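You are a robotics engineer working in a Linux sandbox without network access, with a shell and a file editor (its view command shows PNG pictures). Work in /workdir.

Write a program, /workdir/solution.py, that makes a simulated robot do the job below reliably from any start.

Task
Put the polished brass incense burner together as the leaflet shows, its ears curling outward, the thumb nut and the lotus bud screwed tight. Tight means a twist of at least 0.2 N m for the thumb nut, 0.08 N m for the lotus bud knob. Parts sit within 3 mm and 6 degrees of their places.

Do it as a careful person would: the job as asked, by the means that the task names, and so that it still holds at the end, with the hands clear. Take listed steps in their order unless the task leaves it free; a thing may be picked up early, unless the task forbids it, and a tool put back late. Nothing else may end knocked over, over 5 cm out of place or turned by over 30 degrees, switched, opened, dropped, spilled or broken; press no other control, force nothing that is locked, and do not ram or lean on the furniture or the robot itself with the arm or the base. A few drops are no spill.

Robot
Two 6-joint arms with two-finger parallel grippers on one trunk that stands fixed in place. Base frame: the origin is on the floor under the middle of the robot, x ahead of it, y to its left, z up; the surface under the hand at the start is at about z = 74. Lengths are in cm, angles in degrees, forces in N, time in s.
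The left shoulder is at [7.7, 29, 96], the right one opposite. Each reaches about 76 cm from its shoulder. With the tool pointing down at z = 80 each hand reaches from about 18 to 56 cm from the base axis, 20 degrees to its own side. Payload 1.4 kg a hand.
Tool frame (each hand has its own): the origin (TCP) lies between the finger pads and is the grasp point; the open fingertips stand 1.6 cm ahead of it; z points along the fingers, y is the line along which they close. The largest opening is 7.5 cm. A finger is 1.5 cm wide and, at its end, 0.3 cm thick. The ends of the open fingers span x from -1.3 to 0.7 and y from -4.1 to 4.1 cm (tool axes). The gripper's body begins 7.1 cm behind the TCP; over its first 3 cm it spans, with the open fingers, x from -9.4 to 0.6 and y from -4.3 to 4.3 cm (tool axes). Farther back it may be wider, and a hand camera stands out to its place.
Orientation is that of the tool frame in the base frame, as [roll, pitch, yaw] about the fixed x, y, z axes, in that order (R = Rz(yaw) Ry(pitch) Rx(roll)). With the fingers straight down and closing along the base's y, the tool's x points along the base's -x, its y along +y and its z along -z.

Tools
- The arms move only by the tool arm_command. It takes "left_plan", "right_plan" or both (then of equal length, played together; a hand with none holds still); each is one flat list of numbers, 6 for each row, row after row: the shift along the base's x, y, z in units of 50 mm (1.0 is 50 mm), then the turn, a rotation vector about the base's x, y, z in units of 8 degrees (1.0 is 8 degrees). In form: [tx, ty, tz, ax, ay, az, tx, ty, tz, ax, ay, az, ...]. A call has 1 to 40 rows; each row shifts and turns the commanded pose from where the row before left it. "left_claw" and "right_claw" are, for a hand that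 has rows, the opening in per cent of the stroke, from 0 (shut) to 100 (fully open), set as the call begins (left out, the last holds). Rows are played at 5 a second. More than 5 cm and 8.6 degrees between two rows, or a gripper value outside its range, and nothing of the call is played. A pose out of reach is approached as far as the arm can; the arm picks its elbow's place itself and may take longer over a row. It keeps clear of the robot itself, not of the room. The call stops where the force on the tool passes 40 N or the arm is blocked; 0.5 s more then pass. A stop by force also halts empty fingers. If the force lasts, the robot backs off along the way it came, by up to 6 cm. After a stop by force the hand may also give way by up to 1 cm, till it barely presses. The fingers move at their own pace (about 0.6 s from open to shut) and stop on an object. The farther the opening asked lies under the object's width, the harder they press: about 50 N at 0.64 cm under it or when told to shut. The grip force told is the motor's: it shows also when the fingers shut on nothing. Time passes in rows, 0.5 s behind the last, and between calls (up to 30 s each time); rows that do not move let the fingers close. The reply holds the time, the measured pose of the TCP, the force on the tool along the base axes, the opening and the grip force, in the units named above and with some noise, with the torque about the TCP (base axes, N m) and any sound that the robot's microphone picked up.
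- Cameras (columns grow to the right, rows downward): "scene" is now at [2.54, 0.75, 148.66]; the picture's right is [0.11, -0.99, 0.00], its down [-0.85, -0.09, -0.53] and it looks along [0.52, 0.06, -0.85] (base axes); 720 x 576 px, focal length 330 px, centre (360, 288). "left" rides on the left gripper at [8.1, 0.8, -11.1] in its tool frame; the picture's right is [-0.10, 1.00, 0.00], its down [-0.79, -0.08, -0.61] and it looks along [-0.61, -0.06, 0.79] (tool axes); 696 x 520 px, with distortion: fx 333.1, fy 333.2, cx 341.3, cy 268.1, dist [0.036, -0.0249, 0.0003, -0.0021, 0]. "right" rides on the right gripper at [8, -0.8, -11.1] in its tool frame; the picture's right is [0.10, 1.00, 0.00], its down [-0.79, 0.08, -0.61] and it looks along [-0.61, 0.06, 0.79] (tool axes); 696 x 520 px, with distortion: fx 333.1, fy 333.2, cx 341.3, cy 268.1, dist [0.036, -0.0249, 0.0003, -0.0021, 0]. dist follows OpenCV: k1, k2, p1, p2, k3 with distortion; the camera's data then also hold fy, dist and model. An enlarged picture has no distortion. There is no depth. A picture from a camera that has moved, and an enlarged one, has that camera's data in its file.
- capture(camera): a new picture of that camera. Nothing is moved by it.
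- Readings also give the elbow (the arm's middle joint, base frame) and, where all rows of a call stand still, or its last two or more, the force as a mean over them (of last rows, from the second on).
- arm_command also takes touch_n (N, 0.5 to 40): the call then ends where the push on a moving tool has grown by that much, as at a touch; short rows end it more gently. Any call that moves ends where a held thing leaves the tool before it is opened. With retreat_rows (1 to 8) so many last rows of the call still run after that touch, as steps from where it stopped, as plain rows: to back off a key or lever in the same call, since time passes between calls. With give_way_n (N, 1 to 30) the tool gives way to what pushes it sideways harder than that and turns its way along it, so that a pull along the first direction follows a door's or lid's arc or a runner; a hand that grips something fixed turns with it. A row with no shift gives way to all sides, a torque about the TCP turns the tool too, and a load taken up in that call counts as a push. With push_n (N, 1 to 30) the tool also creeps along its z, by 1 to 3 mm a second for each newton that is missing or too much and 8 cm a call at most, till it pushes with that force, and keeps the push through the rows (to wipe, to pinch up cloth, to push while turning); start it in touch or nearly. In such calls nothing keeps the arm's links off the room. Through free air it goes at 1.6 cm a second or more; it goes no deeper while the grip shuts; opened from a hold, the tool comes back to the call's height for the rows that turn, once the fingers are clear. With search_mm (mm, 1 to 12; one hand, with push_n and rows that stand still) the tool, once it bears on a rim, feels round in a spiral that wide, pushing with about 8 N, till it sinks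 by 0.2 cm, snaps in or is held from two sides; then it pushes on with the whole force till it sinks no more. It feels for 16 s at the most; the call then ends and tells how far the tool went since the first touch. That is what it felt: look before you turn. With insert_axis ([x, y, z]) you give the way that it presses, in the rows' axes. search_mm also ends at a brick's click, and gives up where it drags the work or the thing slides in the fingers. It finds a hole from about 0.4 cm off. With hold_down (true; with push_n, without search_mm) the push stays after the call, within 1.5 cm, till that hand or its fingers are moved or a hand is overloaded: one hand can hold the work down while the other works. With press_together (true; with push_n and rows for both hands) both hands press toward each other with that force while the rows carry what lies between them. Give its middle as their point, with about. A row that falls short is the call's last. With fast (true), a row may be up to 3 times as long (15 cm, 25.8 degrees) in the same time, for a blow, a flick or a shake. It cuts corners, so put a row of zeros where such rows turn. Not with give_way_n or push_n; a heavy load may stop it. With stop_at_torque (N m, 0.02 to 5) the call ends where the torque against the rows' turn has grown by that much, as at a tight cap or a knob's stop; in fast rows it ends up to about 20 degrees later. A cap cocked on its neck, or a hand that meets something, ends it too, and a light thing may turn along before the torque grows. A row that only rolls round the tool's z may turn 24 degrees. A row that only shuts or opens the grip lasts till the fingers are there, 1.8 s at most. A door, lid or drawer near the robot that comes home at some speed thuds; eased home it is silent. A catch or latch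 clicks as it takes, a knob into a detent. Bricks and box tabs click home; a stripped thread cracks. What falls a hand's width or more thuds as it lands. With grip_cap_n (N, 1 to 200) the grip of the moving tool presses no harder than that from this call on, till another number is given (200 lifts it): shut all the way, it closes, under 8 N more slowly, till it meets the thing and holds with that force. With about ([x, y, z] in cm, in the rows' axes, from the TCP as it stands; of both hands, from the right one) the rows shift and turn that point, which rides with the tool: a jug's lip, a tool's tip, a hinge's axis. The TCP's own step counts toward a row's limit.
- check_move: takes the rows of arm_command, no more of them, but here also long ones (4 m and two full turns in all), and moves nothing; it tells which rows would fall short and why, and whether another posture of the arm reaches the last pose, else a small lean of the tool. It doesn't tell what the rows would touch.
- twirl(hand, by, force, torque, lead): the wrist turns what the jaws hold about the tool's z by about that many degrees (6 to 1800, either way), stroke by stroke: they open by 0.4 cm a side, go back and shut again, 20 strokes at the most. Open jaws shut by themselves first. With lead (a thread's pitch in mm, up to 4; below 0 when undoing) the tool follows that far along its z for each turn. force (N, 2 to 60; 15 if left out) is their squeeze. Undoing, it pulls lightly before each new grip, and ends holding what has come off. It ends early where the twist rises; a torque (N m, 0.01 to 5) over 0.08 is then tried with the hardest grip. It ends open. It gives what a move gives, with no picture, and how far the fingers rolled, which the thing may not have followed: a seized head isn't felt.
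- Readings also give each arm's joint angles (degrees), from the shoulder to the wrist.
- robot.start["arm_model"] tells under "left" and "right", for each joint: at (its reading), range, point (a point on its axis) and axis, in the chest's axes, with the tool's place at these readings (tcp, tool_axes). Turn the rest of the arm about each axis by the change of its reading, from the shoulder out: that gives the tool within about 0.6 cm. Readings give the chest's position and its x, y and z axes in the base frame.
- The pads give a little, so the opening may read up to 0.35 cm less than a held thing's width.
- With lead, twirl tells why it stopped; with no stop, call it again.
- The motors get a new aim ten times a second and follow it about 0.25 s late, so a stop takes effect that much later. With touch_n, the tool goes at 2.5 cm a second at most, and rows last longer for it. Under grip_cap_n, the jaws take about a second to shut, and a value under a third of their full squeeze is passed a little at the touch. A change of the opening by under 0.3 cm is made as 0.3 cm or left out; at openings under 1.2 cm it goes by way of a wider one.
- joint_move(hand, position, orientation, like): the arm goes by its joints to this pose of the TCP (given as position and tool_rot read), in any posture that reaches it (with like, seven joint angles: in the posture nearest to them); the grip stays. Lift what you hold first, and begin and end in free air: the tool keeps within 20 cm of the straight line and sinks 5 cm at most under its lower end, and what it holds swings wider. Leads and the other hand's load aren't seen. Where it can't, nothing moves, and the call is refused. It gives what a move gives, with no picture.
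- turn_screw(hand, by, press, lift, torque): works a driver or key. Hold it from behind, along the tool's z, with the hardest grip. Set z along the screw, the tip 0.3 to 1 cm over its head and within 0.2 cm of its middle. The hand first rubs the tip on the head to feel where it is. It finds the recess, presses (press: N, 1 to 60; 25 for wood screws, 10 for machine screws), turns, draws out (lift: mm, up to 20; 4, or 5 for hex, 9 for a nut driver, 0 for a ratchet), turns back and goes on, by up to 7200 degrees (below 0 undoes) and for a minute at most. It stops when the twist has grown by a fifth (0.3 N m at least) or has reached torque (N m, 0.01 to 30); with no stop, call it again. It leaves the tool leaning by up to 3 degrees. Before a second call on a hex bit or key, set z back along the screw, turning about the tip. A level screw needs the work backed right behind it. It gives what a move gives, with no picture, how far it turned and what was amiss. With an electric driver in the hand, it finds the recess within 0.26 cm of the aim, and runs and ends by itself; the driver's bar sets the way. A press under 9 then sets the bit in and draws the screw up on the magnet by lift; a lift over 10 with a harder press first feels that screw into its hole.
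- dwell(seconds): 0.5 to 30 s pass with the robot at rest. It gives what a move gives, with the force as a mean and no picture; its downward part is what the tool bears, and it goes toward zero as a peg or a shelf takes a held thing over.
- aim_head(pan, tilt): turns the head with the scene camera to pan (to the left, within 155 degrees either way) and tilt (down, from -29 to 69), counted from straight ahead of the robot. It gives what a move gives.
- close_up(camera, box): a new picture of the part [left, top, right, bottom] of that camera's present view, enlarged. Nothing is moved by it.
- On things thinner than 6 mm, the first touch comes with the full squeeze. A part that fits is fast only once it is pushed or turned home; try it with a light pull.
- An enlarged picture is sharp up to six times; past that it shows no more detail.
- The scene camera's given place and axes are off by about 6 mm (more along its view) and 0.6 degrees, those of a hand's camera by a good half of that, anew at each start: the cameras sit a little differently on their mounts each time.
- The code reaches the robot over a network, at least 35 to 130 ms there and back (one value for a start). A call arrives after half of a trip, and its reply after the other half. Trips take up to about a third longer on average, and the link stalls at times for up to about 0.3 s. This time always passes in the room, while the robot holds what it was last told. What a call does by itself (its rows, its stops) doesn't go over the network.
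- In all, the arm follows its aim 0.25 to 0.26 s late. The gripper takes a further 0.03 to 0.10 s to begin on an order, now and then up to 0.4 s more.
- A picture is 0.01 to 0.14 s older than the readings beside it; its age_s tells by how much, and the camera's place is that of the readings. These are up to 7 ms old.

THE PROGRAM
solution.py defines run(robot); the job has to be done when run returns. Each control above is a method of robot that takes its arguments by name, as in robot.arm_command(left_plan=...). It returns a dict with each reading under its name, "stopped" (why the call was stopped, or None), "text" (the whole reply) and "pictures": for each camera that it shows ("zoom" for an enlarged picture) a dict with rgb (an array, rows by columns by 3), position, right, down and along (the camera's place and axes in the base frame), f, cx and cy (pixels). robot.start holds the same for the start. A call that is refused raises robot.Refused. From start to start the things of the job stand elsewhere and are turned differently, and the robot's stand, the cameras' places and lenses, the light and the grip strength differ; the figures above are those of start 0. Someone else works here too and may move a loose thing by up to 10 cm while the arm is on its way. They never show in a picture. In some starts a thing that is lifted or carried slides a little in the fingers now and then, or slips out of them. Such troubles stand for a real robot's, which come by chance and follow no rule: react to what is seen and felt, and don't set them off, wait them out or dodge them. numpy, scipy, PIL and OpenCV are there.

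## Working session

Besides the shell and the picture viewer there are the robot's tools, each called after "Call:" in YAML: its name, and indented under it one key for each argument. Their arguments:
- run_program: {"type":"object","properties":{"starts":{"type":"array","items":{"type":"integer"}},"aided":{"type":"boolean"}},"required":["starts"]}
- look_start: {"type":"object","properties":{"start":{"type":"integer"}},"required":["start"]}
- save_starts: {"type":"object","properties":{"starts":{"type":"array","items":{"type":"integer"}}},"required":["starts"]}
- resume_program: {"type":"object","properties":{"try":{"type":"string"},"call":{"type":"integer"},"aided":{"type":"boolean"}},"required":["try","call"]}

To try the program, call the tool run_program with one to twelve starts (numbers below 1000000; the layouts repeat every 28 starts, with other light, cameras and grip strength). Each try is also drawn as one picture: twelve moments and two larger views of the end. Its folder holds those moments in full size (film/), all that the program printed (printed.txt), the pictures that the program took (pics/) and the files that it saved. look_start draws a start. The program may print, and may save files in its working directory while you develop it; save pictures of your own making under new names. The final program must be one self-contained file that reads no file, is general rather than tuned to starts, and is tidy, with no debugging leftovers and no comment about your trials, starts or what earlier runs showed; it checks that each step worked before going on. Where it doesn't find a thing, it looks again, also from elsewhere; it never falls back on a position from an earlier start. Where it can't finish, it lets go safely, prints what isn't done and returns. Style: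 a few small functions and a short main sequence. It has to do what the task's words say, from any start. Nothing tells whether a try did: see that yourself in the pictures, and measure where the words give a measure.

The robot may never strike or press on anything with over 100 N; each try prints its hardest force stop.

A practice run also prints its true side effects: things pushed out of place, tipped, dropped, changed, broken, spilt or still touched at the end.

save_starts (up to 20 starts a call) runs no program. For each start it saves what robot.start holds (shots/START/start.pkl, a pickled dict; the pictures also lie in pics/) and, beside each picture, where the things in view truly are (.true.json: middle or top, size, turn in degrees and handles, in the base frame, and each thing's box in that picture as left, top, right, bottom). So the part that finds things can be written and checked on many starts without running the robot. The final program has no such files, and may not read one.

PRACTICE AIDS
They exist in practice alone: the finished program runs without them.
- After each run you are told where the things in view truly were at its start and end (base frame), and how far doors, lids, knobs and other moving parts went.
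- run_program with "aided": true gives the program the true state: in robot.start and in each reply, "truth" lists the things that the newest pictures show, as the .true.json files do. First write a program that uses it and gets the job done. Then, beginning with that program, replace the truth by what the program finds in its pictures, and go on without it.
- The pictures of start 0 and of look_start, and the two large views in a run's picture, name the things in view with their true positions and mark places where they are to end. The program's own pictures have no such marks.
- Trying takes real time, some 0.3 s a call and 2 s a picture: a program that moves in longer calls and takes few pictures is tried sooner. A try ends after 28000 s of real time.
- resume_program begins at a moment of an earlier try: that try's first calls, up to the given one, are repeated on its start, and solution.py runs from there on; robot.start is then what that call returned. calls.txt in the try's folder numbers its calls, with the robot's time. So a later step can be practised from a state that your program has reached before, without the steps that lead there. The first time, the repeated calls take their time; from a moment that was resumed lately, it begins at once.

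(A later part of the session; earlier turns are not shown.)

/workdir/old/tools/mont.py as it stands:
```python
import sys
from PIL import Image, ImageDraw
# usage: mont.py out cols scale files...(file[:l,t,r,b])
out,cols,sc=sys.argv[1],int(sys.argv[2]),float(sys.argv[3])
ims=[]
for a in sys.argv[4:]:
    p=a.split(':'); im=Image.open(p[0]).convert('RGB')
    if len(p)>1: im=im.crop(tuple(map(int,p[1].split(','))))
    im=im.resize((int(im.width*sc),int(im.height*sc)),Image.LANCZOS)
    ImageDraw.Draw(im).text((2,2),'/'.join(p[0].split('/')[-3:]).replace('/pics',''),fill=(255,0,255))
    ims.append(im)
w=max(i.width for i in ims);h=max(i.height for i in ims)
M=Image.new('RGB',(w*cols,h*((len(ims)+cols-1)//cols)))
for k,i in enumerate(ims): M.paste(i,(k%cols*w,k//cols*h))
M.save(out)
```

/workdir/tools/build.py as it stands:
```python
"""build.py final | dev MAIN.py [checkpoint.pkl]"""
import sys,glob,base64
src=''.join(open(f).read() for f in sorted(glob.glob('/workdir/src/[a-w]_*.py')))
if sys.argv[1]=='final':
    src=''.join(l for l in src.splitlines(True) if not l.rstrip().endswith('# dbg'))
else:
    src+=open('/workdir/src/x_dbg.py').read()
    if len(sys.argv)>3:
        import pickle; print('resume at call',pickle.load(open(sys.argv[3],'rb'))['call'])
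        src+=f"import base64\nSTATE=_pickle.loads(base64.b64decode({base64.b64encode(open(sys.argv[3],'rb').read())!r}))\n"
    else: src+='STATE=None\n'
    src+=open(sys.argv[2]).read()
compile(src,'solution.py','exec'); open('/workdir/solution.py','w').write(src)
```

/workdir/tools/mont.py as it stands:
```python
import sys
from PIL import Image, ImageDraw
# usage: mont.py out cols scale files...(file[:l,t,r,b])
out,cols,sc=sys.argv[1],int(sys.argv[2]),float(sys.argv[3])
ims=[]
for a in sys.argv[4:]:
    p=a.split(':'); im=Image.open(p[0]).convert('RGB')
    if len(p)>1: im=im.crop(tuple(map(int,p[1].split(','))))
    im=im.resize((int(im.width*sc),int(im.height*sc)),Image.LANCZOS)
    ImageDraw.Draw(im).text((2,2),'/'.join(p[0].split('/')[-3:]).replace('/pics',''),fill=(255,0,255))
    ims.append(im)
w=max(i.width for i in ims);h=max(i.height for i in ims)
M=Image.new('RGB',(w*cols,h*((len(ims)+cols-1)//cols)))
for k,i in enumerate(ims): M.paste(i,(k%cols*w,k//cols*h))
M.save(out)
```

```bash
cd /workdir; cat tools/tear2.py; cat /tmp/tear2.txt | cut -c1-200 | tail -40; cat tools/tplan.py; cat tools/summ.sh
```

```text
import sys; sys.path.insert(0,'/workdir/tools')
from tplan import *
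builtins.dbg=lambda *a,level=1: None
rng=np.random.default_rng(int(sys.argv[1]))
for k in range(int(sys.argv[2])):
    n=rng.integers(12); which=4+rng.integers(2); job=mkjob(n,which); p=job.parts[which]; job.holders.append(Body(Mesh(HOLDER),p.T)); p.mesh=p.shape
    r=rng.choice([1,2,1,2,3,4]); 
    for _ in range(50):
        xy=p.T[:2,3]+[rng.uniform(-14,-3),rng.uniform(-5,5)]
        T=pose([*xy,74.8])@resting(p.shape,p.rests[r][1],[rng.uniform(0,360)])[0]
        if job.obstacles(p).query(apply(T,p.shape.cloud))[0].min()>0.5: break
    p.T=T; print(n,which,'rest',r,p.middle().round(),end=': '); t=time.time(); most=3
    for _ in range(4):
        try: plan=job.plan(p,job.hands,most)
        except Trouble as e: print(e,end=''); break
        print(plan.hand.side,plan.regrips,round(plan.merit,2),'swing' if swings(plan.take,plan.grasp) else 'firm',np.degrees(plan.hand.joints(plan.start@plan.take)).round(),end=' | ')
        if plan.regrips==0: break
        p.T=settled(p,plan.goal); most=plan.regrips-1
    print(f'{time.time()-t:.0f}s')
5 5 rest 3 [ 44. -15.  77.]: right 1 0.06 firm [ 24.  31. 106.  22.   1. -89.] | right 0 0.9 swing [-12.  16. 140.  17. -39. -78.] | 14s
11 5 rest 1 [ 53. -13.  75.]: left 0 0.82 swing [-39.  69.  36.  40.   7.  10.] | 1s
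7 4 rest 4 [55. -5. 76.]: the first ear can't be reached15s
0 5 rest 2 [46. -8. 75.]: left 1 0.11 firm [ -28.   76.   34.   59.   39. -107.] | left 1 1.02 firm [-43.  34. 102.  39.   8.  56.] | left 0 1.2 firm [ -9.  31. 112.  37.  40.  90.] | 29s
9 4 rest 4 [ 48. -20.  76.]: the first ear can't be reached11s
7 4 rest 1 [ 54. -11.  75.]: right 1 0.53 firm [ 21.  67.  36.  63. -15. -46.] | left 0 0.9 swing [ -3.  48.  95.  55.  30. -57.] | 14s
5 5 rest 1 [ 52. -18.  75.]: right 1 1.2 firm [ 10.  39.  99.   6. -19. -24.] | right 0 0.9 swing [-20.  30. 115.   7. -21. -34.] | 14s
3 5 rest 2 [54.  1. 75.]: right 1 0.29 firm [31. 71. 29. 61.  4. 12.] | left 1 1.12 firm [-44.  41.  89.  49.  -0.  75.] | left 0 1.2 firm [ -9.  31. 112.  37.  40.  90.] | 26s
3 4 rest 1 [ 47. -12.  75.]: right 1 1.12 firm [  26.   47.   75.   57.   -0. -100.] | right 0 0.9 swing [-19.  21. 130.  19. -39. -75.] | 14s
9 4 rest 2 [ 52. -18.  75.]: right 0 0.79 swing [ -7.  61.  67.  51. -40.  93.] | 1s
6 4 rest 4 [ 50. -21.  76.]: the first ear can't be reached12s
2 4 rest 4 [54. -9. 76.]: 
import sys; sys.path.insert(0,'/workdir/tools')
from dv import *
class R: pass
def mkjob(n,upto):
    r=R(); r.start=pickle.load(open(f'/workdir/shots/{n}/start.pkl','rb')); job=Job(r)
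    for p,T in zip(job.parts,pickle.load(open(f'/workdir/cache/parts{n}.pkl','rb'))):
        p.T=T; p.mesh=p.rests[0][0]
    job.spots=[p for p in np.mgrid[26:48:5,-50:51:5,TABLE:TABLE+1].reshape(3,-1).T if (p[0]<37 or p[1]<-38) and -46<p[1]<46]
    job.plinth_miss()
    if upto: job.parts[0].T=WORK; job.built=[job.parts[0]]
    for p in job.parts[1:upto]:
        if p.mesh is not p.shape: job.holders.append(Body(Mesh(HOLDER),p.T))
        p.T=min(job.seats(p),key=lambda T:norm(difference(T,p.T)[3:])); p.mesh=p.shape; job.built.append(p)
    for h in job.hands:
        h.read=job.lookout(h) if upto else aimed([26,44*np.sign(h.base[1]),98],30*np.sign(h.base[1])); h.aim=h.angles(h.read)
    return job
def chain(job,p):
    for _ in range(5):
        t=time.time()
        try: plan=job.plan(p,job.hands)
        except Trouble as e: print('   ',e); return
        if time.time()-t>3: print(f'    {time.time()-t:.1f}s')
        if plan.regrips==0: return
        p.T=settled(p,plan.goal)
if __name__=='__main__':
  for k in map(int,sys.argv[1].split(',')):
    for n in (map(int,sys.argv[2].split(',')) if len(sys.argv)>2 else range(12)):
        job=mkjob(n,k); p=job.parts[k]; print(n,p.middle().round(),p.T[:3,2].round(1),end=' '); chain(job,p)
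# summ.sh RUN : short digest of each start's log
for d in /workdir/runs/$1_start*; do echo "== $d $(tail -1 $d/printed.txt)"; grep -E 'CHECKPOINT|TROUBLE' $d/log.txt | sed -E 's/^\[([0-9]+) [0-9]+s\] CHECKPOINT ([a-z_]+).*/\2@\1/; s/^\[([0-9]+) [0-9]+s\] TROUBLE (.{0,60}).*/<<\1 \2>>/' | tr '\n' ' '; echo; done
```

View /workdir/runs/036_start0/d002_look_first_ear.jpg

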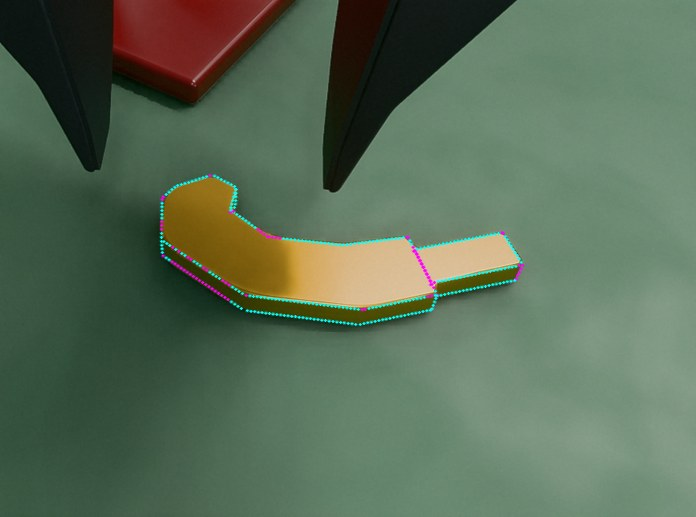

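```bash
cd /workdir; export OMP_NUM_THREADS=1; (timeout 550 python3 tools/tplan.py 1,2,3,4,5,6,7 0,2,7 2>&1 | cut -c1-200 > /tmp/tplan.txt); cat /tmp/tplan.txt; tail -12 runs/036_start0/calls.txt | cut -c1-250
```

```text
0 [36. 35. 77.] [-0.2 -0.   1. ] plan stem [1.2, -1.0] left 0 [  7  14 122  32  10  78] [-61  46  65  60   5  33] [28. -8. 76.] [0. 0. 1.]
2 [37. 29. 77.] [-0.2 -0.   1. ] plan stem [1.2, 1.2] left 0 [ -5  14 122  29   7  60] [-60  46  65  58   1   4] [28. -8. 76.] [0. 0. 1.]
7 [42. 42. 77.] [ 0. -0.  1.] plan stem [1.2, -1.0] left 0 [19 33 92 46 11 54] [-60  44  69  60  13  64] [28. -8. 76.] [0. 0. 1.]
0 [55. 42. 78.] [-0.  0.  1.] plan bowl [1.2, -1.0] left 0 [15 46 62 67 20 74] [-59  30  77  70  20  80] [28. -8. 80.] [0. 0. 1.]
2 [54. 31. 78.] [-0.  0.  1.] plan bowl [1.2, -1.0] left 0 [ 3 42 70 65 20 80] [-66  35  70  56  -6 -16] [28. -8. 80.] [0. 0. 1.]
7 [62. 45. 78.] [0.3 0.  0.9] plan bowl [1.12, -1.0] left 0 [15 61 37 56 20 24] [-56  14 114   9  28  26] [28. -8. 80.] [0. 0. 1.]
0 [ 51. -24.  76.] [0. 0. 1.] plan thumb nut [-1.0, 0.65] right 0 [ 13  51  65  64   0 -96] [ 52  13 105  62   0 -94] [28. -8. 82.] [0. 0. 1.]
2 [ 46. -32.  76.] [ 0. -0. -1.] plan thumb nut [-1.0, -1.0, -1.0, -1.0, -1.0, 0.99] right 2 [  4  31 118  -6  25  28] [-23  52  79  72 -16  34] [ 37. -36.  76.] [-0.5  0.8 -0.4]
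    9.1s
plan thumb nut [-1.0, -1.0, -1.0, 0.6] right 1 [  17   29  132   11   31 -105] [ -8  24 132 -18  23  23] [ 41. -40.  74.] [ 0.1 -0.1  1. ]
    7.2s
plan thumb nut [-1.0, 0.65] right 0 [ -9  35  96  49   0 -89] [ 52  13 105  62   0 -94] [28. -8. 82.] [0. 0. 1.]
7 [ 52. -17.  76.] [0. 0. 1.] plan thumb nut [-1.0, 0.64] right 0 [  21   57   53   72    0 -108] [ 52  13 105  62   0 -94] [28. -8. 82.] [0. 0. 1.]
0 [ 58. -21.  78.] [ 0. -0.  1.] plan first ear [-1.0, 1.14] right 0 [ -7  67  40  58 -51   7] [  2  19 101  65 -50 -19] [ 31. -15.  83.] [0. 0. 1.]
2 [ 57. -11.  78.] [-0.  0.  1.] plan first ear [0.9, 0.09] left 0 [-30  61  64  -2  17 -55] [-72  -6 138   3 -41 -97] [25. -2. 83.] [0. 0. 1.]
7 [58. -5. 78.] [0. 0. 1.] plan first ear [0.9, -1.0] left 0 [-24  57  69  -3  22 -52] [-72  -6 138   3 -41 -97] [25. -2. 83.] [0. 0. 1.]
0 [ 58. -12.  78.] [0. 0. 1.] plan second ear [0.9, 0.09] left 0 [-30  64  57   2  17 -55] [-72  -6 138   3 -41 -97] [25. -2. 83.] [0. 0. 1.]
2 [ 57. -20.  78.] [-0. -0.  1.] plan second ear [-1.0, 1.2] right 0 [ -6  65  44  56 -51   7] [  2  19 101  65 -50 -19] [ 31. -15.  83.] [0. 0. 1.]
7 [ 58. -15.  78.] [ 0. -0.  1.] plan second ear [-1.0, 1.2] right 0 [  0  64  48  46 -50  18] [  2  19 101  65 -50 -19] [ 31. -15.  83.] [0. 0. 1.]
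0 [ 43. -12.  78.] [0. 0. 1.] plan lid [1.2, 1.2] left 0 [-41  62  43  56  36  58] [-59  14  97  28   3   4] [28. -8. 86.] [0. 0. 1.]
2 [ 47. -11.  77.] [ 0. -0.  1.] plan lid [1.2, 1.2] left 0 [-37  63  43  47  37  49] [-59  12 104  20   4   4] [28. -8. 86.] [0. 0. 1.]
7 [48. -6. 77.] [ 0. -0.  1.] plan lid [1.2, 1.2] left 0 [-34  57  53  47  33  49] [-59  14  97  28   3   4] [28. -8. 86.] [0. 0. 1.]
0 [ 59. -33.  76.] [-1.   0.1  0.1] plan lotus bud [-1.0, -1.0, -1.0, 1.2] right 1 [-4 46 87  3  0  0] [-31  59  64  69 -30  66] [ 46. -40.  74.] [0.  0.1 1. ]
    4.9s
plan lotus bud [-1.0, 1.2] right 0 [ -8  44  80  56   0 -88] [ 52   8  93  79   0 -94] [28. -8. 91.] [0. 0. 1.]
2 [ 45. -21.  76.] [1. 0. 0.] plan lotus bud [-1.0, -1.0, -1.0, -1.0, -1.0, 1.2] right 2 [12 59 55 74 -1  9] [-12  31 108  43  -7  68] [ 36. -28.  75.] [ 0.2 -1.   0.1]
    5.6s
plan lotus bud [-1.0, -1.0, -1.0, 1.2] right 1 [-23  50  91  61 -30  51] [-16  22 126  20 -40 -71] [ 36. -30.  74.] [0.1 0.1 1. ]
    4.4s
plan lotus bud [-1.0, 1.2] right 0 [  8  24 115  40   0 -97] [ 52   8  93  79   0 -94] [28. -8. 91.] [0. 0. 1.]
7 [ 46. -15.  76.] [0.5 0.9 0.1] plan lotus bud [-1.0, -1.0, -1.0, -1.0, -1.0, 1.2] right 2 [ 23  52  65  60  -2 -38] [  3  26 116  40  -1  43] [ 29. -24.  75.] [ 0.8 -0.6  0.1]
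    4.6s
plan lotus bud [-1.0, -1.0, -1.0, 1.2] right 1 [ -6  53  85  74 -19  28] [ -8  19 130  29 -42 -87] [ 31. -25.  74.] [0.  0.1 1. ]
    5.1s
plan lotus bud [-1.0, 1.2] right 0 [  4  23 117  40   0  44] [ 52   8  93  79   0 -94] [28. -8. 91.] [0. 0. 1.]
282 794.7 s arm_command
283 798.7 s arm_command
284 804.1 s arm_command
285 819.3 s arm_command
286 824.5 s arm_command
287 824.5 s close_up
288 842.8 s arm_command
289 842.8 s close_up
290 846.5 s arm_command
291 849.9 s arm_command
292 851.7 s arm_command
293 853.2 s dwell
```

```bash
cd /workdir; rm -rf src_v7; cp -r src src_v7; cat tools/main_dev.py; python3 tools/build.py dev tools/main_dev.py
```

```text
_run = run
def run(robot):
    robot = _Counted(robot)
    if not STATE: return _run(robot)
    job = restore(robot, STATE)
    for part in job.parts:
        if part not in job.built and not build(job, part): break
    clear_hands(job)
```

Call:
run_program:
  starts: [14,15,16,17,18,19,20,21]

```text
start 14: the program ran to its end; ended at 1659 s after 531 calls; force stops 0; side effects: none; picture: runs/037_start14/film.png
truly, at the start (base frame, cm): brass plinth middle [51.9, -3.6, 79.0], turned -92.0 degrees; burner stem middle [40.5, 25.7, 76.8], turned 73.0 degrees; burner bowl middle [54.1, 23.9, 78.1], turned -94.0 degrees; burner ear middle [57.2, -20.1, 78.3], turned 90.0 degrees; burner ear middle [57.2, -29.9, 78.3], turned -90.0 degrees; pierced burner lid middle [40.0, -23.1, 77.5], turned -69.0 degrees; thumb nut middle [53.5, -22.2, 76.3], turned 66.0 degrees; lotus bud knob middle [50.6, -27.7, 76.1], turned -172.0 degrees; long red lacquer board middle [50.4, 22.0, 74.4], turned -85.0 degrees; square red lacquer board middle [51.0, -25.0, 75.3], turned -90.0 degrees
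truly, at the end (base frame, cm): brass plinth middle [27.3, -8.7, 79.0], turned -62.0 degrees; burner stem middle [27.4, -8.7, 78.2], turned -62.0 degrees; burner bowl middle [27.3, -8.7, 83.5], turned -65.0 degrees; burner ear middle [23.9, -1.4, 86.6], turned 115.0 degrees; burner ear middle [30.8, -16.1, 86.6], turned -65.0 degrees; pierced burner lid middle [27.4, -8.7, 88.9], turned 134.0 degrees; thumb nut middle [27.3, -8.7, 84.1], turned 176.0 degrees; lotus bud knob middle [27.4, -8.7, 92.9], turned -103.0 degrees; square red lacquer board middle [50.9, -24.9, 75.3], turned -89.0 degrees; long red lacquer board middle [50.4, 22.0, 74.4], turned -85.0 degrees
Trying again: the thumb nut is not where it was.
The incense burner is put together.

start 15: the program ran to its end; ended at 1664 s after 546 calls; force stops 0; side effects: none; picture: runs/037_start15/film.png
truly, at the start (base frame, cm): brass plinth middle [52.3, 21.4, 79.0], turned -79.0 degrees; burner stem middle [39.5, 44.9, 76.8], turned -84.0 degrees; burner bowl middle [54.4, 42.9, 78.1], turned -86.0 degrees; burner ear middle [57.2, -0.1, 78.3], turned 90.0 degrees; burner ear middle [57.2, -9.9, 78.3], turned -90.0 degrees; pierced burner lid middle [47.9, 0.6, 77.6], turned 12.0 degrees; thumb nut middle [50.5, -12.5, 76.3], turned -90.0 degrees; lotus bud knob middle [43.1, -9.9, 76.1], turned 157.0 degrees; long red lacquer board middle [50.4, 42.6, 74.4], turned -86.0 degrees
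truly, at the end (base frame, cm): brass plinth middle [28.9, -8.1, 79.0], turned -64.0 degrees; burner stem middle [28.9, -8.1, 78.2], turned 116.0 degrees; burner bowl middle [28.9, -8.1, 83.5], turned -66.0 degrees; burner ear middle [25.6, -0.6, 86.6], turned 114.0 degrees; burner ear middle [32.2, -15.5, 86.6], turned -66.0 degrees; pierced burner lid middle [28.9, -8.1, 88.9], turned -55.0 degrees; thumb nut middle [28.9, -8.1, 84.1], turned -83.0 degrees; lotus bud knob middle [28.9, -8.1, 92.9], turned 26.0 degrees; long red lacquer board middle [50.4, 42.6, 74.4], turned -86.0 degrees
Trying again: the right arm was stopped in row 6 (right hand): the held thing left the tool; the commanded pose is now the measured one.
The incense burner is put together.

start 16: the program ran to its end; ended at 1231 s after 418 calls; force stops 0; side effects: none; picture: runs/037_start16/film.png
truly, at the start (base frame, cm): brass plinth middle [51.2, 16.1, 79.0], turned -90.0 degrees; burner stem middle [35.6, 49.9, 76.0], turned -164.0 degrees; burner bowl middle [54.5, 45.7, 78.1], turned -71.0 degrees; burner ear middle [57.6, 0.0, 78.3], turned 90.0 degrees; burner ear middle [57.6, -9.9, 78.3], turned -90.0 degrees; pierced burner lid middle [43.2, -1.0, 77.6], turned 102.0 degrees; thumb nut middle [54.1, -12.2, 76.3], turned 3.0 degrees; lotus bud knob middle [44.6, -12.5, 76.8], turned -90.0 degrees; square red lacquer board middle [51.4, -5.0, 75.3], turned -90.0 degrees; long red lacquer board middle [53.1, 41.5, 74.4], turned -89.0 degrees
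truly, at the end (base frame, cm): brass plinth middle [30.5, -10.3, 79.0], turned -65.0 degrees; burner stem middle [30.6, -10.2, 78.2], turned 114.0 degrees; burner bowl middle [30.5, -10.3, 83.5], turned -68.0 degrees; burner ear middle [57.5, -4.1, 77.8], turned -87.0 degrees; burner ear middle [33.6, -17.8, 86.6], turned -68.0 degrees; pierced burner lid middle [43.1, -1.0, 77.6], turned 102.0 degrees; thumb nut middle [30.5, -10.3, 84.1], turned 58.0 degrees; lotus bud knob middle [44.5, -12.4, 76.8], turned -90.0 degrees; long red lacquer board middle [53.1, 41.5, 74.4], turned -89.0 degrees
Trying again: the left arm was stopped in row 5 (left hand): the held thing left the tool; the commanded pose is now the measured one.
Trying again: the left arm was stopped in row 5 (left hand): the held thing left the tool; the commanded pose is now the measured one.
Trying again: the second ear is not in sight.
Trying again: the second ear is not in sight.
Trying again: the second ear is not in sight.
Trying again: the second ear is not in sight.
Trying again: the second ear is not in sight.
Trying again: the second ear is not in sight.
Trying again: the second ear can't be reached.
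Not in place: second ear, lid, lotus bud.

start 17: the program ran to its end; ended at 1443 s after 481 calls; force stops 0; side effects: none; picture: runs/037_start17/film.png
truly, at the start (base frame, cm): brass plinth middle [53.7, 11.0, 79.0], turned -77.0 degrees; burner stem middle [35.3, 33.8, 76.0], turned -125.0 degrees; burner bowl middle [56.7, 37.1, 78.1], turned 10.0 degrees; burner ear middle [57.2, -10.1, 78.3], turned 90.0 degrees; burner ear middle [57.2, -19.9, 78.3], turned -90.0 degrees; pierced burner lid middle [44.4, -10.7, 77.6], turned -7.0 degrees; thumb nut middle [53.0, -19.2, 76.3], turned 78.0 degrees; lotus bud knob middle [44.2, -22.5, 76.8], turned -90.0 degrees; long red lacquer board middle [52.0, 32.5, 74.4], turned -90.0 degrees; square red lacquer board middle [51.0, -15.0, 75.3], turned -90.0 degrees
truly, at the end (base frame, cm): brass plinth middle [28.4, -7.2, 79.0], turned -64.0 degrees; burner stem middle [28.5, -7.2, 78.2], turned 116.0 degrees; burner bowl middle [28.4, -7.1, 83.5], turned -66.0 degrees; burner ear middle [25.0, 0.3, 86.6], turned 114.0 degrees; burner ear middle [31.6, -14.6, 86.6], turned -66.0 degrees; pierced burner lid middle [28.4, -7.1, 88.9], turned -138.0 degrees; thumb nut middle [28.4, -7.2, 84.1], turned 129.0 degrees; lotus bud knob middle [28.4, -7.1, 92.9], turned 10.0 degrees; long red lacquer board middle [52.0, 32.5, 74.4], turned -90.0 degrees; square red lacquer board middle [51.0, -15.0, 75.3], turned -90.0 degrees
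The incense burner is put together.

start 18: the program ran to its end; ended at 1476 s after 512 calls; force stops 0; side effects: none; picture: runs/037_start18/film.png
truly, at the start (base frame, cm): brass plinth middle [52.1, 3.4, 79.0], turned -95.0 degrees; burner stem middle [42.3, 24.4, 76.8], turned -59.0 degrees; burner bowl middle [55.2, 28.4, 78.1], turned -87.0 degrees; burner ear middle [58.4, -15.0, 78.3], turned 91.0 degrees; burner ear middle [58.5, -24.8, 78.3], turned -89.0 degrees; pierced burner lid middle [48.2, -16.0, 77.6], turned -89.0 degrees; thumb nut middle [51.8, -24.5, 76.3], turned 160.0 degrees; lotus bud knob middle [45.6, -27.5, 76.8], turned -89.0 degrees; long red lacquer board middle [51.2, 28.1, 74.4], turned -87.0 degrees; square red lacquer board middle [52.3, -20.0, 75.3], turned -89.0 degrees
truly, at the end (base frame, cm): brass plinth middle [29.2, -8.7, 79.0], turned -63.0 degrees; burner stem middle [29.2, -8.7, 78.2], turned -64.0 degrees; burner bowl middle [29.2, -8.7, 83.5], turned -65.0 degrees; burner ear middle [25.7, -1.3, 86.6], turned 115.0 degrees; burner ear middle [32.7, -16.1, 86.6], turned -65.0 degrees; pierced burner lid middle [29.2, -8.7, 88.9], turned -162.0 degrees; thumb nut middle [29.2, -8.7, 84.1], turned 170.0 degrees; lotus bud knob middle [29.2, -8.7, 92.9], turned 1.0 degrees; long red lacquer board middle [51.2, 28.1, 74.4], turned -87.0 degrees; square red lacquer board middle [52.2, -19.9, 75.3], turned -89.0 degrees
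Trying again: the left arm was stopped in row 26 (left hand): the arm was blocked; the commanded pose is now the measured one.
Trying again: the thumb nut is not in the fingers.
The incense burner is put together.

start 19: the program ran to its end; ended at 1392 s after 477 calls; force stops 0; side effects: none; picture: runs/037_start19/film.png
truly, at the start (base frame, cm): brass plinth middle [50.3, 7.6, 79.0], turned -91.0 degrees; burner stem middle [43.8, 30.6, 76.8], turned -91.0 degrees; burner bowl middle [58.7, 42.6, 78.1], turned 69.0 degrees; burner ear middle [57.2, -10.1, 78.3], turned 90.0 degrees; burner ear middle [57.2, -19.9, 78.3], turned -90.0 degrees; pierced burner lid middle [47.0, -11.0, 77.6], turned -90.0 degrees; thumb nut middle [47.2, -19.8, 76.3], turned -43.0 degrees; lotus bud knob middle [41.9, -19.8, 76.1], turned -86.0 degrees; square red lacquer board middle [51.0, -15.0, 75.3], turned -90.0 degrees; long red lacquer board middle [51.0, 33.5, 74.4], turned -91.0 degrees
truly, at the end (base frame, cm): brass plinth middle [28.0, -7.7, 79.0], turned -64.0 degrees; burner stem middle [28.0, -7.7, 78.2], turned 115.0 degrees; burner bowl middle [28.0, -7.8, 83.5], turned -66.0 degrees; burner ear middle [24.6, -0.3, 86.6], turned 114.0 degrees; burner ear middle [31.3, -15.2, 86.6], turned -66.0 degrees; pierced burner lid middle [27.9, -7.7, 88.9], turned 158.0 degrees; thumb nut middle [28.0, -7.7, 84.1], turned 16.0 degrees; lotus bud knob middle [27.9, -7.7, 92.9], turned -68.0 degrees; long red lacquer board middle [51.0, 33.4, 74.4], turned -91.0 degrees
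The incense burner is put together.

start 20: the program ran to its end; ended at 1492 s after 503 calls; force stops 0; side effects: none; picture: runs/037_start20/film.png
truly, at the start (base frame, cm): brass plinth middle [50.8, 11.5, 79.0], turned -83.0 degrees; burner stem middle [34.9, 36.5, 76.0], turned 121.0 degrees; burner bowl middle [56.0, 37.5, 78.1], turned -90.0 degrees; burner ear middle [57.8, -4.8, 78.3], turned 88.0 degrees; burner ear middle [57.4, -14.6, 78.3], turned -92.0 degrees; pierced burner lid middle [47.5, -5.2, 77.6], turned -92.0 degrees; thumb nut middle [48.9, -15.9, 76.3], turned -144.0 degrees; lotus bud knob middle [43.0, -17.9, 76.1], turned 10.0 degrees; long red lacquer board middle [52.0, 37.5, 74.4], turned -90.0 degrees; square red lacquer board middle [51.4, -9.4, 75.3], turned -92.0 degrees
truly, at the end (base frame, cm): brass plinth middle [29.2, -7.7, 79.0], turned -65.0 degrees; burner stem middle [29.2, -7.7, 78.2], turned 114.0 degrees; burner bowl middle [29.2, -7.7, 83.5], turned -67.0 degrees; burner ear middle [26.0, -0.2, 86.6], turned 113.0 degrees; burner ear middle [32.3, -15.3, 86.6], turned -67.0 degrees; pierced burner lid middle [29.1, -7.6, 88.9], turned 113.0 degrees; thumb nut middle [29.2, -7.7, 84.1], turned -105.0 degrees; lotus bud knob middle [29.1, -7.6, 92.9], turned 6.0 degrees; long red lacquer board middle [52.0, 37.5, 74.4], turned -90.0 degrees
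Trying again: the plinth is not where it was.
The incense burner is put together.

start 21: the program ran to its end; ended at 1228 s after 420 calls; force stops 0; side effects: none; picture: runs/037_start21/film.png
truly, at the start (base frame, cm): brass plinth middle [51.0, 5.3, 79.0], turned -83.0 degrees; burner stem middle [41.3, 36.9, 76.6], turned 127.0 degrees; burner bowl middle [57.6, 33.3, 78.1], turned -90.0 degrees; burner ear middle [57.2, -10.1, 78.3], turned 90.0 degrees; burner ear middle [57.2, -19.9, 78.3], turned -90.0 degrees; pierced burner lid middle [47.0, -11.0, 77.6], turned -90.0 degrees; thumb nut middle [50.5, -22.5, 76.3], turned -90.0 degrees; lotus bud knob middle [39.1, -23.9, 75.3], turned -170.0 degrees; square red lacquer board middle [51.0, -15.0, 75.3], turned -90.0 degrees; long red lacquer board middle [53.6, 33.3, 74.4], turned -90.0 degrees
truly, at the end (base frame, cm): brass plinth middle [28.3, -7.1, 79.0], turned -64.0 degrees; burner stem middle [28.3, -7.1, 78.2], turned 116.0 degrees; burner bowl middle [28.3, -7.1, 83.5], turned 114.0 degrees; burner ear middle [25.0, 0.4, 86.6], turned 114.0 degrees; burner ear middle [31.7, -14.5, 86.6], turned -66.0 degrees; pierced burner lid middle [28.4, -7.1, 88.9], turned -110.0 degrees; thumb nut middle [28.3, -7.1, 84.1], turned -63.0 degrees; lotus bud knob middle [39.1, -23.9, 75.3], turned -170.0 degrees; long red lacquer board middle [53.6, 33.3, 74.4], turned -90.0 degrees
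Trying again: the lotus bud is not where it was.
Trying again: the lotus bud is not where it was.
Trying again: the lotus bud is not where it was.
Trying again: the lotus bud is not where it was.
Trying again: the lotus bud is not where it was.
Trying again: the lotus bud is not where it was.
Trying again: the lotus bud is not where it was.
Trying again: the lotus bud is not where it was.
Not in place: lotus bud.
```

```bash
cd /workdir; sh tools/summ.sh 037; grep -n -A60 'CHECKPOINT first_ear' runs/037_start16/log.txt | grep -v '^[0-9]*-      \.' | cut -c1-230 | head -50; ls runs/037_start16/*.jpg | tail -25 | xargs -n1 basename | tr '\n' ' '
```

```text
== /workdir/runs/037_start14 The incense burner is put together.
survey@10 plinth@33 stem@69 bowl@104 <<110 the thumb nut is not where it was>> thumb_nut@271 first_ear@300 second_ear@330 lid@357 lotus_bud@527 
== /workdir/runs/037_start15 The incense burner is put together.
survey@9 plinth@33 stem@65 bowl@97 thumb_nut@233 first_ear@264 second_ear@297 lid@324 <<368 the right arm was stopped in row 6 (right hand): the held th>> lotus_bud@542 
== /workdir/runs/037_start16 Not in place: second ear, lid, lotus bud.
survey@10 plinth@35 <<44 the left arm was stopped in row 5 (left hand): the held thin>> stem@92 bowl@126 thumb_nut@278 first_ear@309 <<319 the left arm was stopped in row 5 (left hand): the held thin>> <<337 the second ear is not in sight>> <<353 the second ear is not in sight>> <<367 the second ear is not in sight>> <<381 the second ear is not in sight>> <<397 the second ear is not in sight>> <<411 the second ear is not in sight>> <<418 the second ear can't be reached>> 
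== /workdir/runs/037_start17 The incense burner is put together.
survey@9 plinth@32 stem@66 bowl@95 thumb_nut@253 first_ear@283 second_ear@317 lid@345 lotus_bud@477 
== /workdir/runs/037_start18 The incense burner is put together.
survey@9 <<20 the left arm was stopped in row 26 (left hand): the arm was >> plinth@53 stem@89 bowl@122 <<236 the thumb nut is not in the fingers>> thumb_nut@285 first_ear@315 second_ear@347 lid@376 lotus_bud@508 
== /workdir/runs/037_start19 The incense burner is put together.
survey@10 plinth@34 stem@68 bowl@99 thumb_nut@233 first_ear@263 second_ear@294 lid@321 lotus_bud@473 
== /workdir/runs/037_start20 The incense burner is put together.
survey@9 <<12 the plinth is not where it was>> plinth@44 stem@78 bowl@111 thumb_nut@245 first_ear@276 second_ear@305 lid@332 lotus_bud@499 
== /workdir/runs/037_start21 Not in place: lotus bud.
survey@10 plinth@34 stem@66 bowl@96 thumb_nut@229 first_ear@261 second_ear@292 lid@321 <<325 the lotus bud is not where it was>> <<339 the lotus bud is not where it was>> <<353 the lotus bud is not where it was>> <<365 the lotus bud is not where it was>> <<377 the lotus bud is not where it was>> <<391 the lotus bud is not where it was>> <<405 the lotus bud is not where it was>> <<417 the lotus bud is not where it was>> 
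255:[309 1169s] CHECKPOINT first_ear call 309
256-[309 1170s] plan second ear [1.2, -1.0] left 0 [-17  67  41  37  41 -33] [-54  -1 132  -1  -5 -80] [27. -4. 83.] [0. 0. 1.]
260-[313 1192s] look second ear 0.74 jump [-0.15 -0.25  0.02  1.14 -1.42 -3.21] part [55.74  0.05 77.89] [-0.03  0.02  1.  ] 
261-[313 1193s] plan second ear [1.2] left 0 [-17  66  45  33  40 -37] [-54  -1 131   2  -7 -84] [27. -4. 83.] [0. 0. 1.]
263-[315 1201s] look second ear 0.7 jump [-0.02  0.06  0.02  0.1   0.28  0.24] part [55.74  0.05 77.89] [-0.03  0.02  1.  ] 
264-[317 1209s] grip second ear 2.21 52.8 [ 0.06 -0.02  0.17 -0.04 -0.22  0.08]
265-[318 1217s] lift 2.21 [-0.03 -0.68  0.74 -0.29 -0.04 -0.16]
267-[319 1221s] REPLY stopped in row 5 (left hand): the held thing left the tool; the commanded pose is now the measured one [('stopped in row 5 (left hand)', 'the held thing left the tool; the commanded pose is now the measured o
268-[319 1221s] AGAIN the left arm was stopped in row 5 (left hand): the held thing left the tool; the commanded pose is now the measured one
269-[319 1221s] TROUBLE the left arm was stopped in row 5 (left hand): the held thing left the tool; the commanded pose is now the measured one
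272-[330 1262s] burner [ 0.14  0.04  0.07 -0.35  0.11  0.18]
276-[330 1276s] survey 54 [('second', None), ('lid', [42.0, -1.0, 77.0, 1.0]), ('lotus ', [43.0, -12.0, 76.0, 0.99])]
284-[337 1324s] TROUBLE the second ear is not in sight
288-[345 1349s] burner [ 0.    0.01  0.   -0.   -0.    0.08]
292-[345 1352s] survey 54 [('second', None), ('lid', [42.0, -1.0, 77.0, 1.0]), ('lotus ', [43.0, -12.0, 76.0, 0.99])]
301-[353 1398s] TROUBLE the second ear is not in sight
304-[360 1415s] burner [-0.02  0.    0.    0.    0.   -0.1 ]
308-[360 1426s] survey 54 [('second', None), ('lid', [42.0, -1.0, 77.0, 1.0]), ('lotus ', [43.0, -12.0, 76.0, 0.99])]
d036_observe_first_ear.jpg d037_observe_first_ear.jpg d038_observe_first_ear.jpg d039_observe_first_ear.jpg d040_look_second_ear.jpg d041_look_second_ear.jpg d042_survey.jpg d043_search.jpg d044_search.jpg d045_survey.jpg d046_search.jpg d047_search.jpg d048_survey.jpg d049_search.jpg d050_search.jpg d051_survey.jpg d052_search.jpg d053_search.jpg d054_survey.jpg d055_search.jpg d056_search.jpg d057_survey.jpg d058_search.jpg d059_search.jpg d060_survey.jpg 
```

```bash
cd /workdir; grep -A40 'CHECKPOINT lid' runs/037_start21/log.txt | cut -c1-230 | head -30; ls runs/037_start21/*.jpg | tail -18 | xargs -n1 basename | tr '\n' ' '; cat src/c_z_find.py
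```

```text
[321 1372s] CHECKPOINT lid call 321
[321 1379s] plan lotus bud [-1.0, -1.0, -1.0, -1.0, -1.0, 0.97] right 2 [ 6 36 95 49 -2 29] [  4  43  84  57  -1 -35] [ 43. -29.  75.] [-0.8 -0.6  0.1]
      . travel left [26. 44. 98.] [36.  3. 86. 91.  2.  4.] [2.5, 2.5, 2.5, 2.5, 2.5, 2.5]
      . travel right [ 38.39 -23.75  81.86] [ 6. 29. 92. 59. -2. 30.] [1.1, 2.5, 2.5, 2.5, 2.5, 2.5]
      .    guesses [0.24 0.43 0.38 0.31 0.37 0.39] [-39.   8.  -3. -20.  -7.  -1.]
[325 1409s] look lotus bud 0.48 jump [-0.46  0.1   0.21  1.57  1.83 -2.53] part [ 38.6  -23.95  75.32] [-0.93  0.3  -0.21] 
[325 1409s] TROUBLE the lotus bud is not where it was
      . travel right [ 26. -44.  98.] [-36.   5.  85.  91.  -3.  -4.] [2.5, 2.5, 2.5, 2.5, 2.5, 2.5]
      . find [0.84 0.5 ]
[334 1428s] burner [-0.05 -0.05 -0.06  0.8  -0.32 -0.57]
      . find [0.77 0.5 ]
[334 1429s] survey 68 [('lotus ', [39.0, -24.0, 76.0, -0.24])]
[334 1436s] plan lotus bud [-1.0, -1.0, -1.0, -1.0, -1.0, 1.08] right 2 [ 7 39 90 54 -1 29] [  7  55  66  76   6 -31] [ 43. -29.  75.] [-0.8 -0.6  0.1]
      . travel right [ 38.79 -23.6   81.9 ] [ 7. 33. 86. 65. -1. 30.] [2.3, 2.3, 2.3, 2.3, 2.3, 2.3]
      .    guesses [0.21 0.52 0.62 0.59 0.57 0.59] [-45.  29.  54.  46.  41.  47.]
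[337 1452s] look lotus bud 0.64 jump [-0.7   0.46  0.53 -0.76 -1.09 -4.99] part [ 38.63 -23.85  75.78] [-0.92  0.34 -0.21] 
[337 1459s] plan lotus bud [-1.0, -1.0, 1.06] right 2 [ 7 36 96 45  1 25] [  4  48  76  64   1 -39] [ 43. -29.  75.] [-0.8 -0.6  0.1]
      .    guesses [0.4  0.39 0.38 0.38 0.38 0.36] [ 2. -1. -5. -3. -5. -9.]
[339 1470s] look lotus bud 0.52 jump [ 0.2  -0.17 -0.01  1.24  2.97 -0.36] part [ 38.69 -23.88  75.52] [-0.88  0.32 -0.34] 
[339 1470s] TROUBLE the lotus bud is not where it was
      . travel left [ 16.  56. 102.] [ 70.  12.  67. 102.   2.   1.] [2.5, 2.5, 2.5, 2.5, 2.5, 2.5]
      . travel right [ 16. -56. 102.] [-71.  15.  65. 102.  -4.  -6.] [1.9, 1.9, 1.9, 1.9, 1.9, 1.9]
      . find [0.83 0.5 ]
[349 1495s] burner [ 0.    0.    0.   -0.    0.    0.01]
      . find [0.81 0.5 ]
[349 1496s] survey 68 [('lotus ', [39.0, -24.0, 76.0, -0.34])]
[349 1509s] plan lotus bud [-1.0, -1.0, -1.0, -1.0, -1.0, 1.06] right 2 [ 4 50 75 68 -7 19] [ 16  54  78  73  20 -44] [ 37. -28.  75.] [-0.5 -0.9  0.1]
      . travel left [26. 44. 98.] [36.  3. 86. 91.  2.  4.] [2.5, 2.5, 2.5, 2.5, 2.5, 2.5]
      . travel right [ 39.67 -24.11  81.87] [ 4. 45. 69. 78. -7. 19.] [2.5, 2.5, 2.5, 2.5, 2.5, 2.5]
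      .    guesses [0.51 0.51 0.53 0.53 0.54 0.54] [29. 29. 34. 34. 36. 35.]
d044_observe_lid.jpg d045_look_lotus_bud.jpg d046_survey.jpg d047_look_lotus_bud.jpg d048_look_lotus_bud.jpg d049_survey.jpg d050_look_lotus_bud.jpg d051_survey.jpg d052_look_lotus_bud.jpg d053_survey.jpg d054_look_lotus_bud.jpg d055_survey.jpg d056_look_lotus_bud.jpg d057_survey.jpg d058_look_lotus_bud.jpg d059_look_lotus_bud.jpg d060_survey.jpg d061_look_lotus_bud.jpg 

# Finding the parts on the table

def brass(view):
    """1 where the picture shows brass over the table."""
    hue, saturation, value = cv2.split(cv2.cvtColor(cv2.GaussianBlur(view.rgb, (0, 0), 1.0), cv2.COLOR_RGB2HSV))
    x, y, _ = view.at_height(np.indices(view.size).T, TABLE).transpose(2, 0, 1)
    return np.float32((x > 16) & (x < 74) & (y > -60) & (y < 65) & (hue > 26) & (hue < 68) & (saturation > 0.35) & (value > 45))


def silhouette(view, body, margin=0.0):
    mask = np.zeros(view.size[::-1], np.uint8)
    for face in np.int32(view.pixels(apply(body.T, body.mesh.faces)) + 0.5):
        cv2.fillConvexPoly(mask, face, 1)
    width = 2 * round(margin * view.f / view.depth(body.middle())) + 1
    return cv2.dilate(mask, np.ones((width, width), np.uint8)) > 0


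def brass_spots(view, mask, size):
    """The pixels round which the mask looks most like a lone patch of that size."""
    width = size * view.f / view.depth(view.at_height(view.size / 2, TABLE))
    near, around = (cv2.GaussianBlur(mask, (0, 0), k * width) for k in (0.3, 0.6))
    merit, spots = np.where(near > 0.1, 2 + near - (1.6 if size < 4 else 0.6) * around, 0).astype(np.float32), []
    while merit.max() > 0 and len(spots) < 2 + 25 / size:
        spots.append(cv2.minMaxLoc(merit)[3])
        cv2.circle(merit, spots[-1], int(max(0.6 * width, 40)), 0, -1)
    return np.array(spots).reshape(-1, 2)


def match(view, mask, mesh, T):
    """Fits the shape, starting from T and resting on the table. Gives a score, the shape and its pose."""
    body = Body(mesh, T)
    for reaches in ((8, 5), (4, 3, 2)):
        middle = body.middle()
        height = middle[2] - body.cloud()[:, 2].min() + TABLE + 0.4
        body.T = pose(view.at_height(view.pixels(middle), height) - middle) @ body.T
        shown = fit([view], [body], {body: doubt(1, 0.3, 4, 20)}, (), reaches).share
    inside = mask[silhouette(view, body)]
    beyond = mask[silhouette(view, body, 0.8) & ~silhouette(view, body, 0.2)].sum() / (inside.sum() + 1)
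    return shown - min(beyond, 1) / 2 - (inside.sum() <= 0.03 * len(inside)), mesh, body.T


def find(view, mask, rests, last):
    """The shape and pose that best match a brass patch, of the last known ones and of the ways a thing may rest.
    The pose is None if none does."""
    spots = [spot for spot in brass_spots(view, mask, rests[0][0].breadth) if view.at_height(spot, TABLE + 3)[0] < 68]
    matches = [(0.5, rests[0][0], None)]
    if last.T is not None:
        score, mesh, T = match(view, mask, last.mesh, last.T)
        matches.append((score + 0.05, mesh, T))
    for mesh, rotation, yaws in rests:
        if max(m[0] for m in matches) > 0.75 and (rests[-1][0].size > 5 or len(matches) == 2):
            break
        lying = resting(mesh, rotation, yaws)
        height = apply(lying[0], mesh.middle)[2]
        poses = [pose(view.at_height(spot, TABLE + 0.4 + height) - height * Z) @ T for spot in spots for T in lying]
        matches += [match(view, mask, mesh, T) for T in likeliest(view, Body(mesh), poses, (), 1.5 + 0.3 * mesh.size)[:4]]
    _, mesh, T = max(matches, key=lambda m: m[0])
    dbg('find', np.round(sorted([m[0] for m in matches])[::-1][:3], 2), level=2)  # dbg
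    if T is not None:
        mask[silhouette(view, Body(mesh, T), 0.4)] = 0
    return mesh, T


def head_view(robot):
    """The table in four enlarged pictures of the head camera, joined into one."""
    robot.aim_head(pan=0, tilt=58)
    whole = View(robot.capture(camera="scene")["pictures"]["scene"])
    (left, top), (right, _), (_, bottom) = whole.pixels(np.array([(80, 72, TABLE), (45, -50, TABLE), (17, 0, TABLE)])).astype(int).tolist()
    width = (right - left) // 10 * 5
    height = width * 4 // 5
    tiles = [[robot.close_up(camera="scene", box=[u, v, u + width, v + height])["pictures"]["zoom"] for u in (left, left + width)]
             for v in (top, top + height)]
    rgb = np.vstack([np.hstack([tile["rgb"] for tile in row]) for row in tiles])
    return View({**tiles[0][0], "rgb": rgb[:len(rgb) * (bottom - top) // (2 * height)]})


def bare_spots(view):
    """Places where the view shows the bare green table."""
    hue, saturation, _ = cv2.split(cv2.cvtColor(view.rgb, cv2.COLOR_RGB2HSV))
    bare = cv2.erode(np.uint8((hue > 75) & (hue < 200) & (saturation > 0.1)), np.ones((9, 9), np.uint8))
    ring = 3 * np.array([turn(Z, angle) @ X for angle in ROUND] + [0 * X])
    return [p for p in np.mgrid[26:48:5, -50:51:5, TABLE:TABLE + 1].reshape(3, -1).T
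            if bare[tuple(np.clip(view.pixels(p + ring), 0, view.size - 1).astype(int).T[::-1])].all()]
```

```bash
cd /workdir; python3 tools/mont.py /tmp/m1.jpg 3 0.7 runs/037_start21/d045_look_lotus_bud.jpg runs/037_start21/d047_look_lotus_bud.jpg runs/037_start21/d048_look_lotus_bud.jpg runs/037_start21/d050_look_lotus_bud.jpg runs/037_start21/d052_look_lotus_bud.jpg runs/037_start21/d059_look_lotus_bud.jpg; python3 -c "
import cv2
a=cv2.imread('runs/037_start16/d042_survey.jpg'); print(a.shape); cv2.imwrite('/tmp/m2.jpg',a)"
```

```text
(726, 1440, 3)
```

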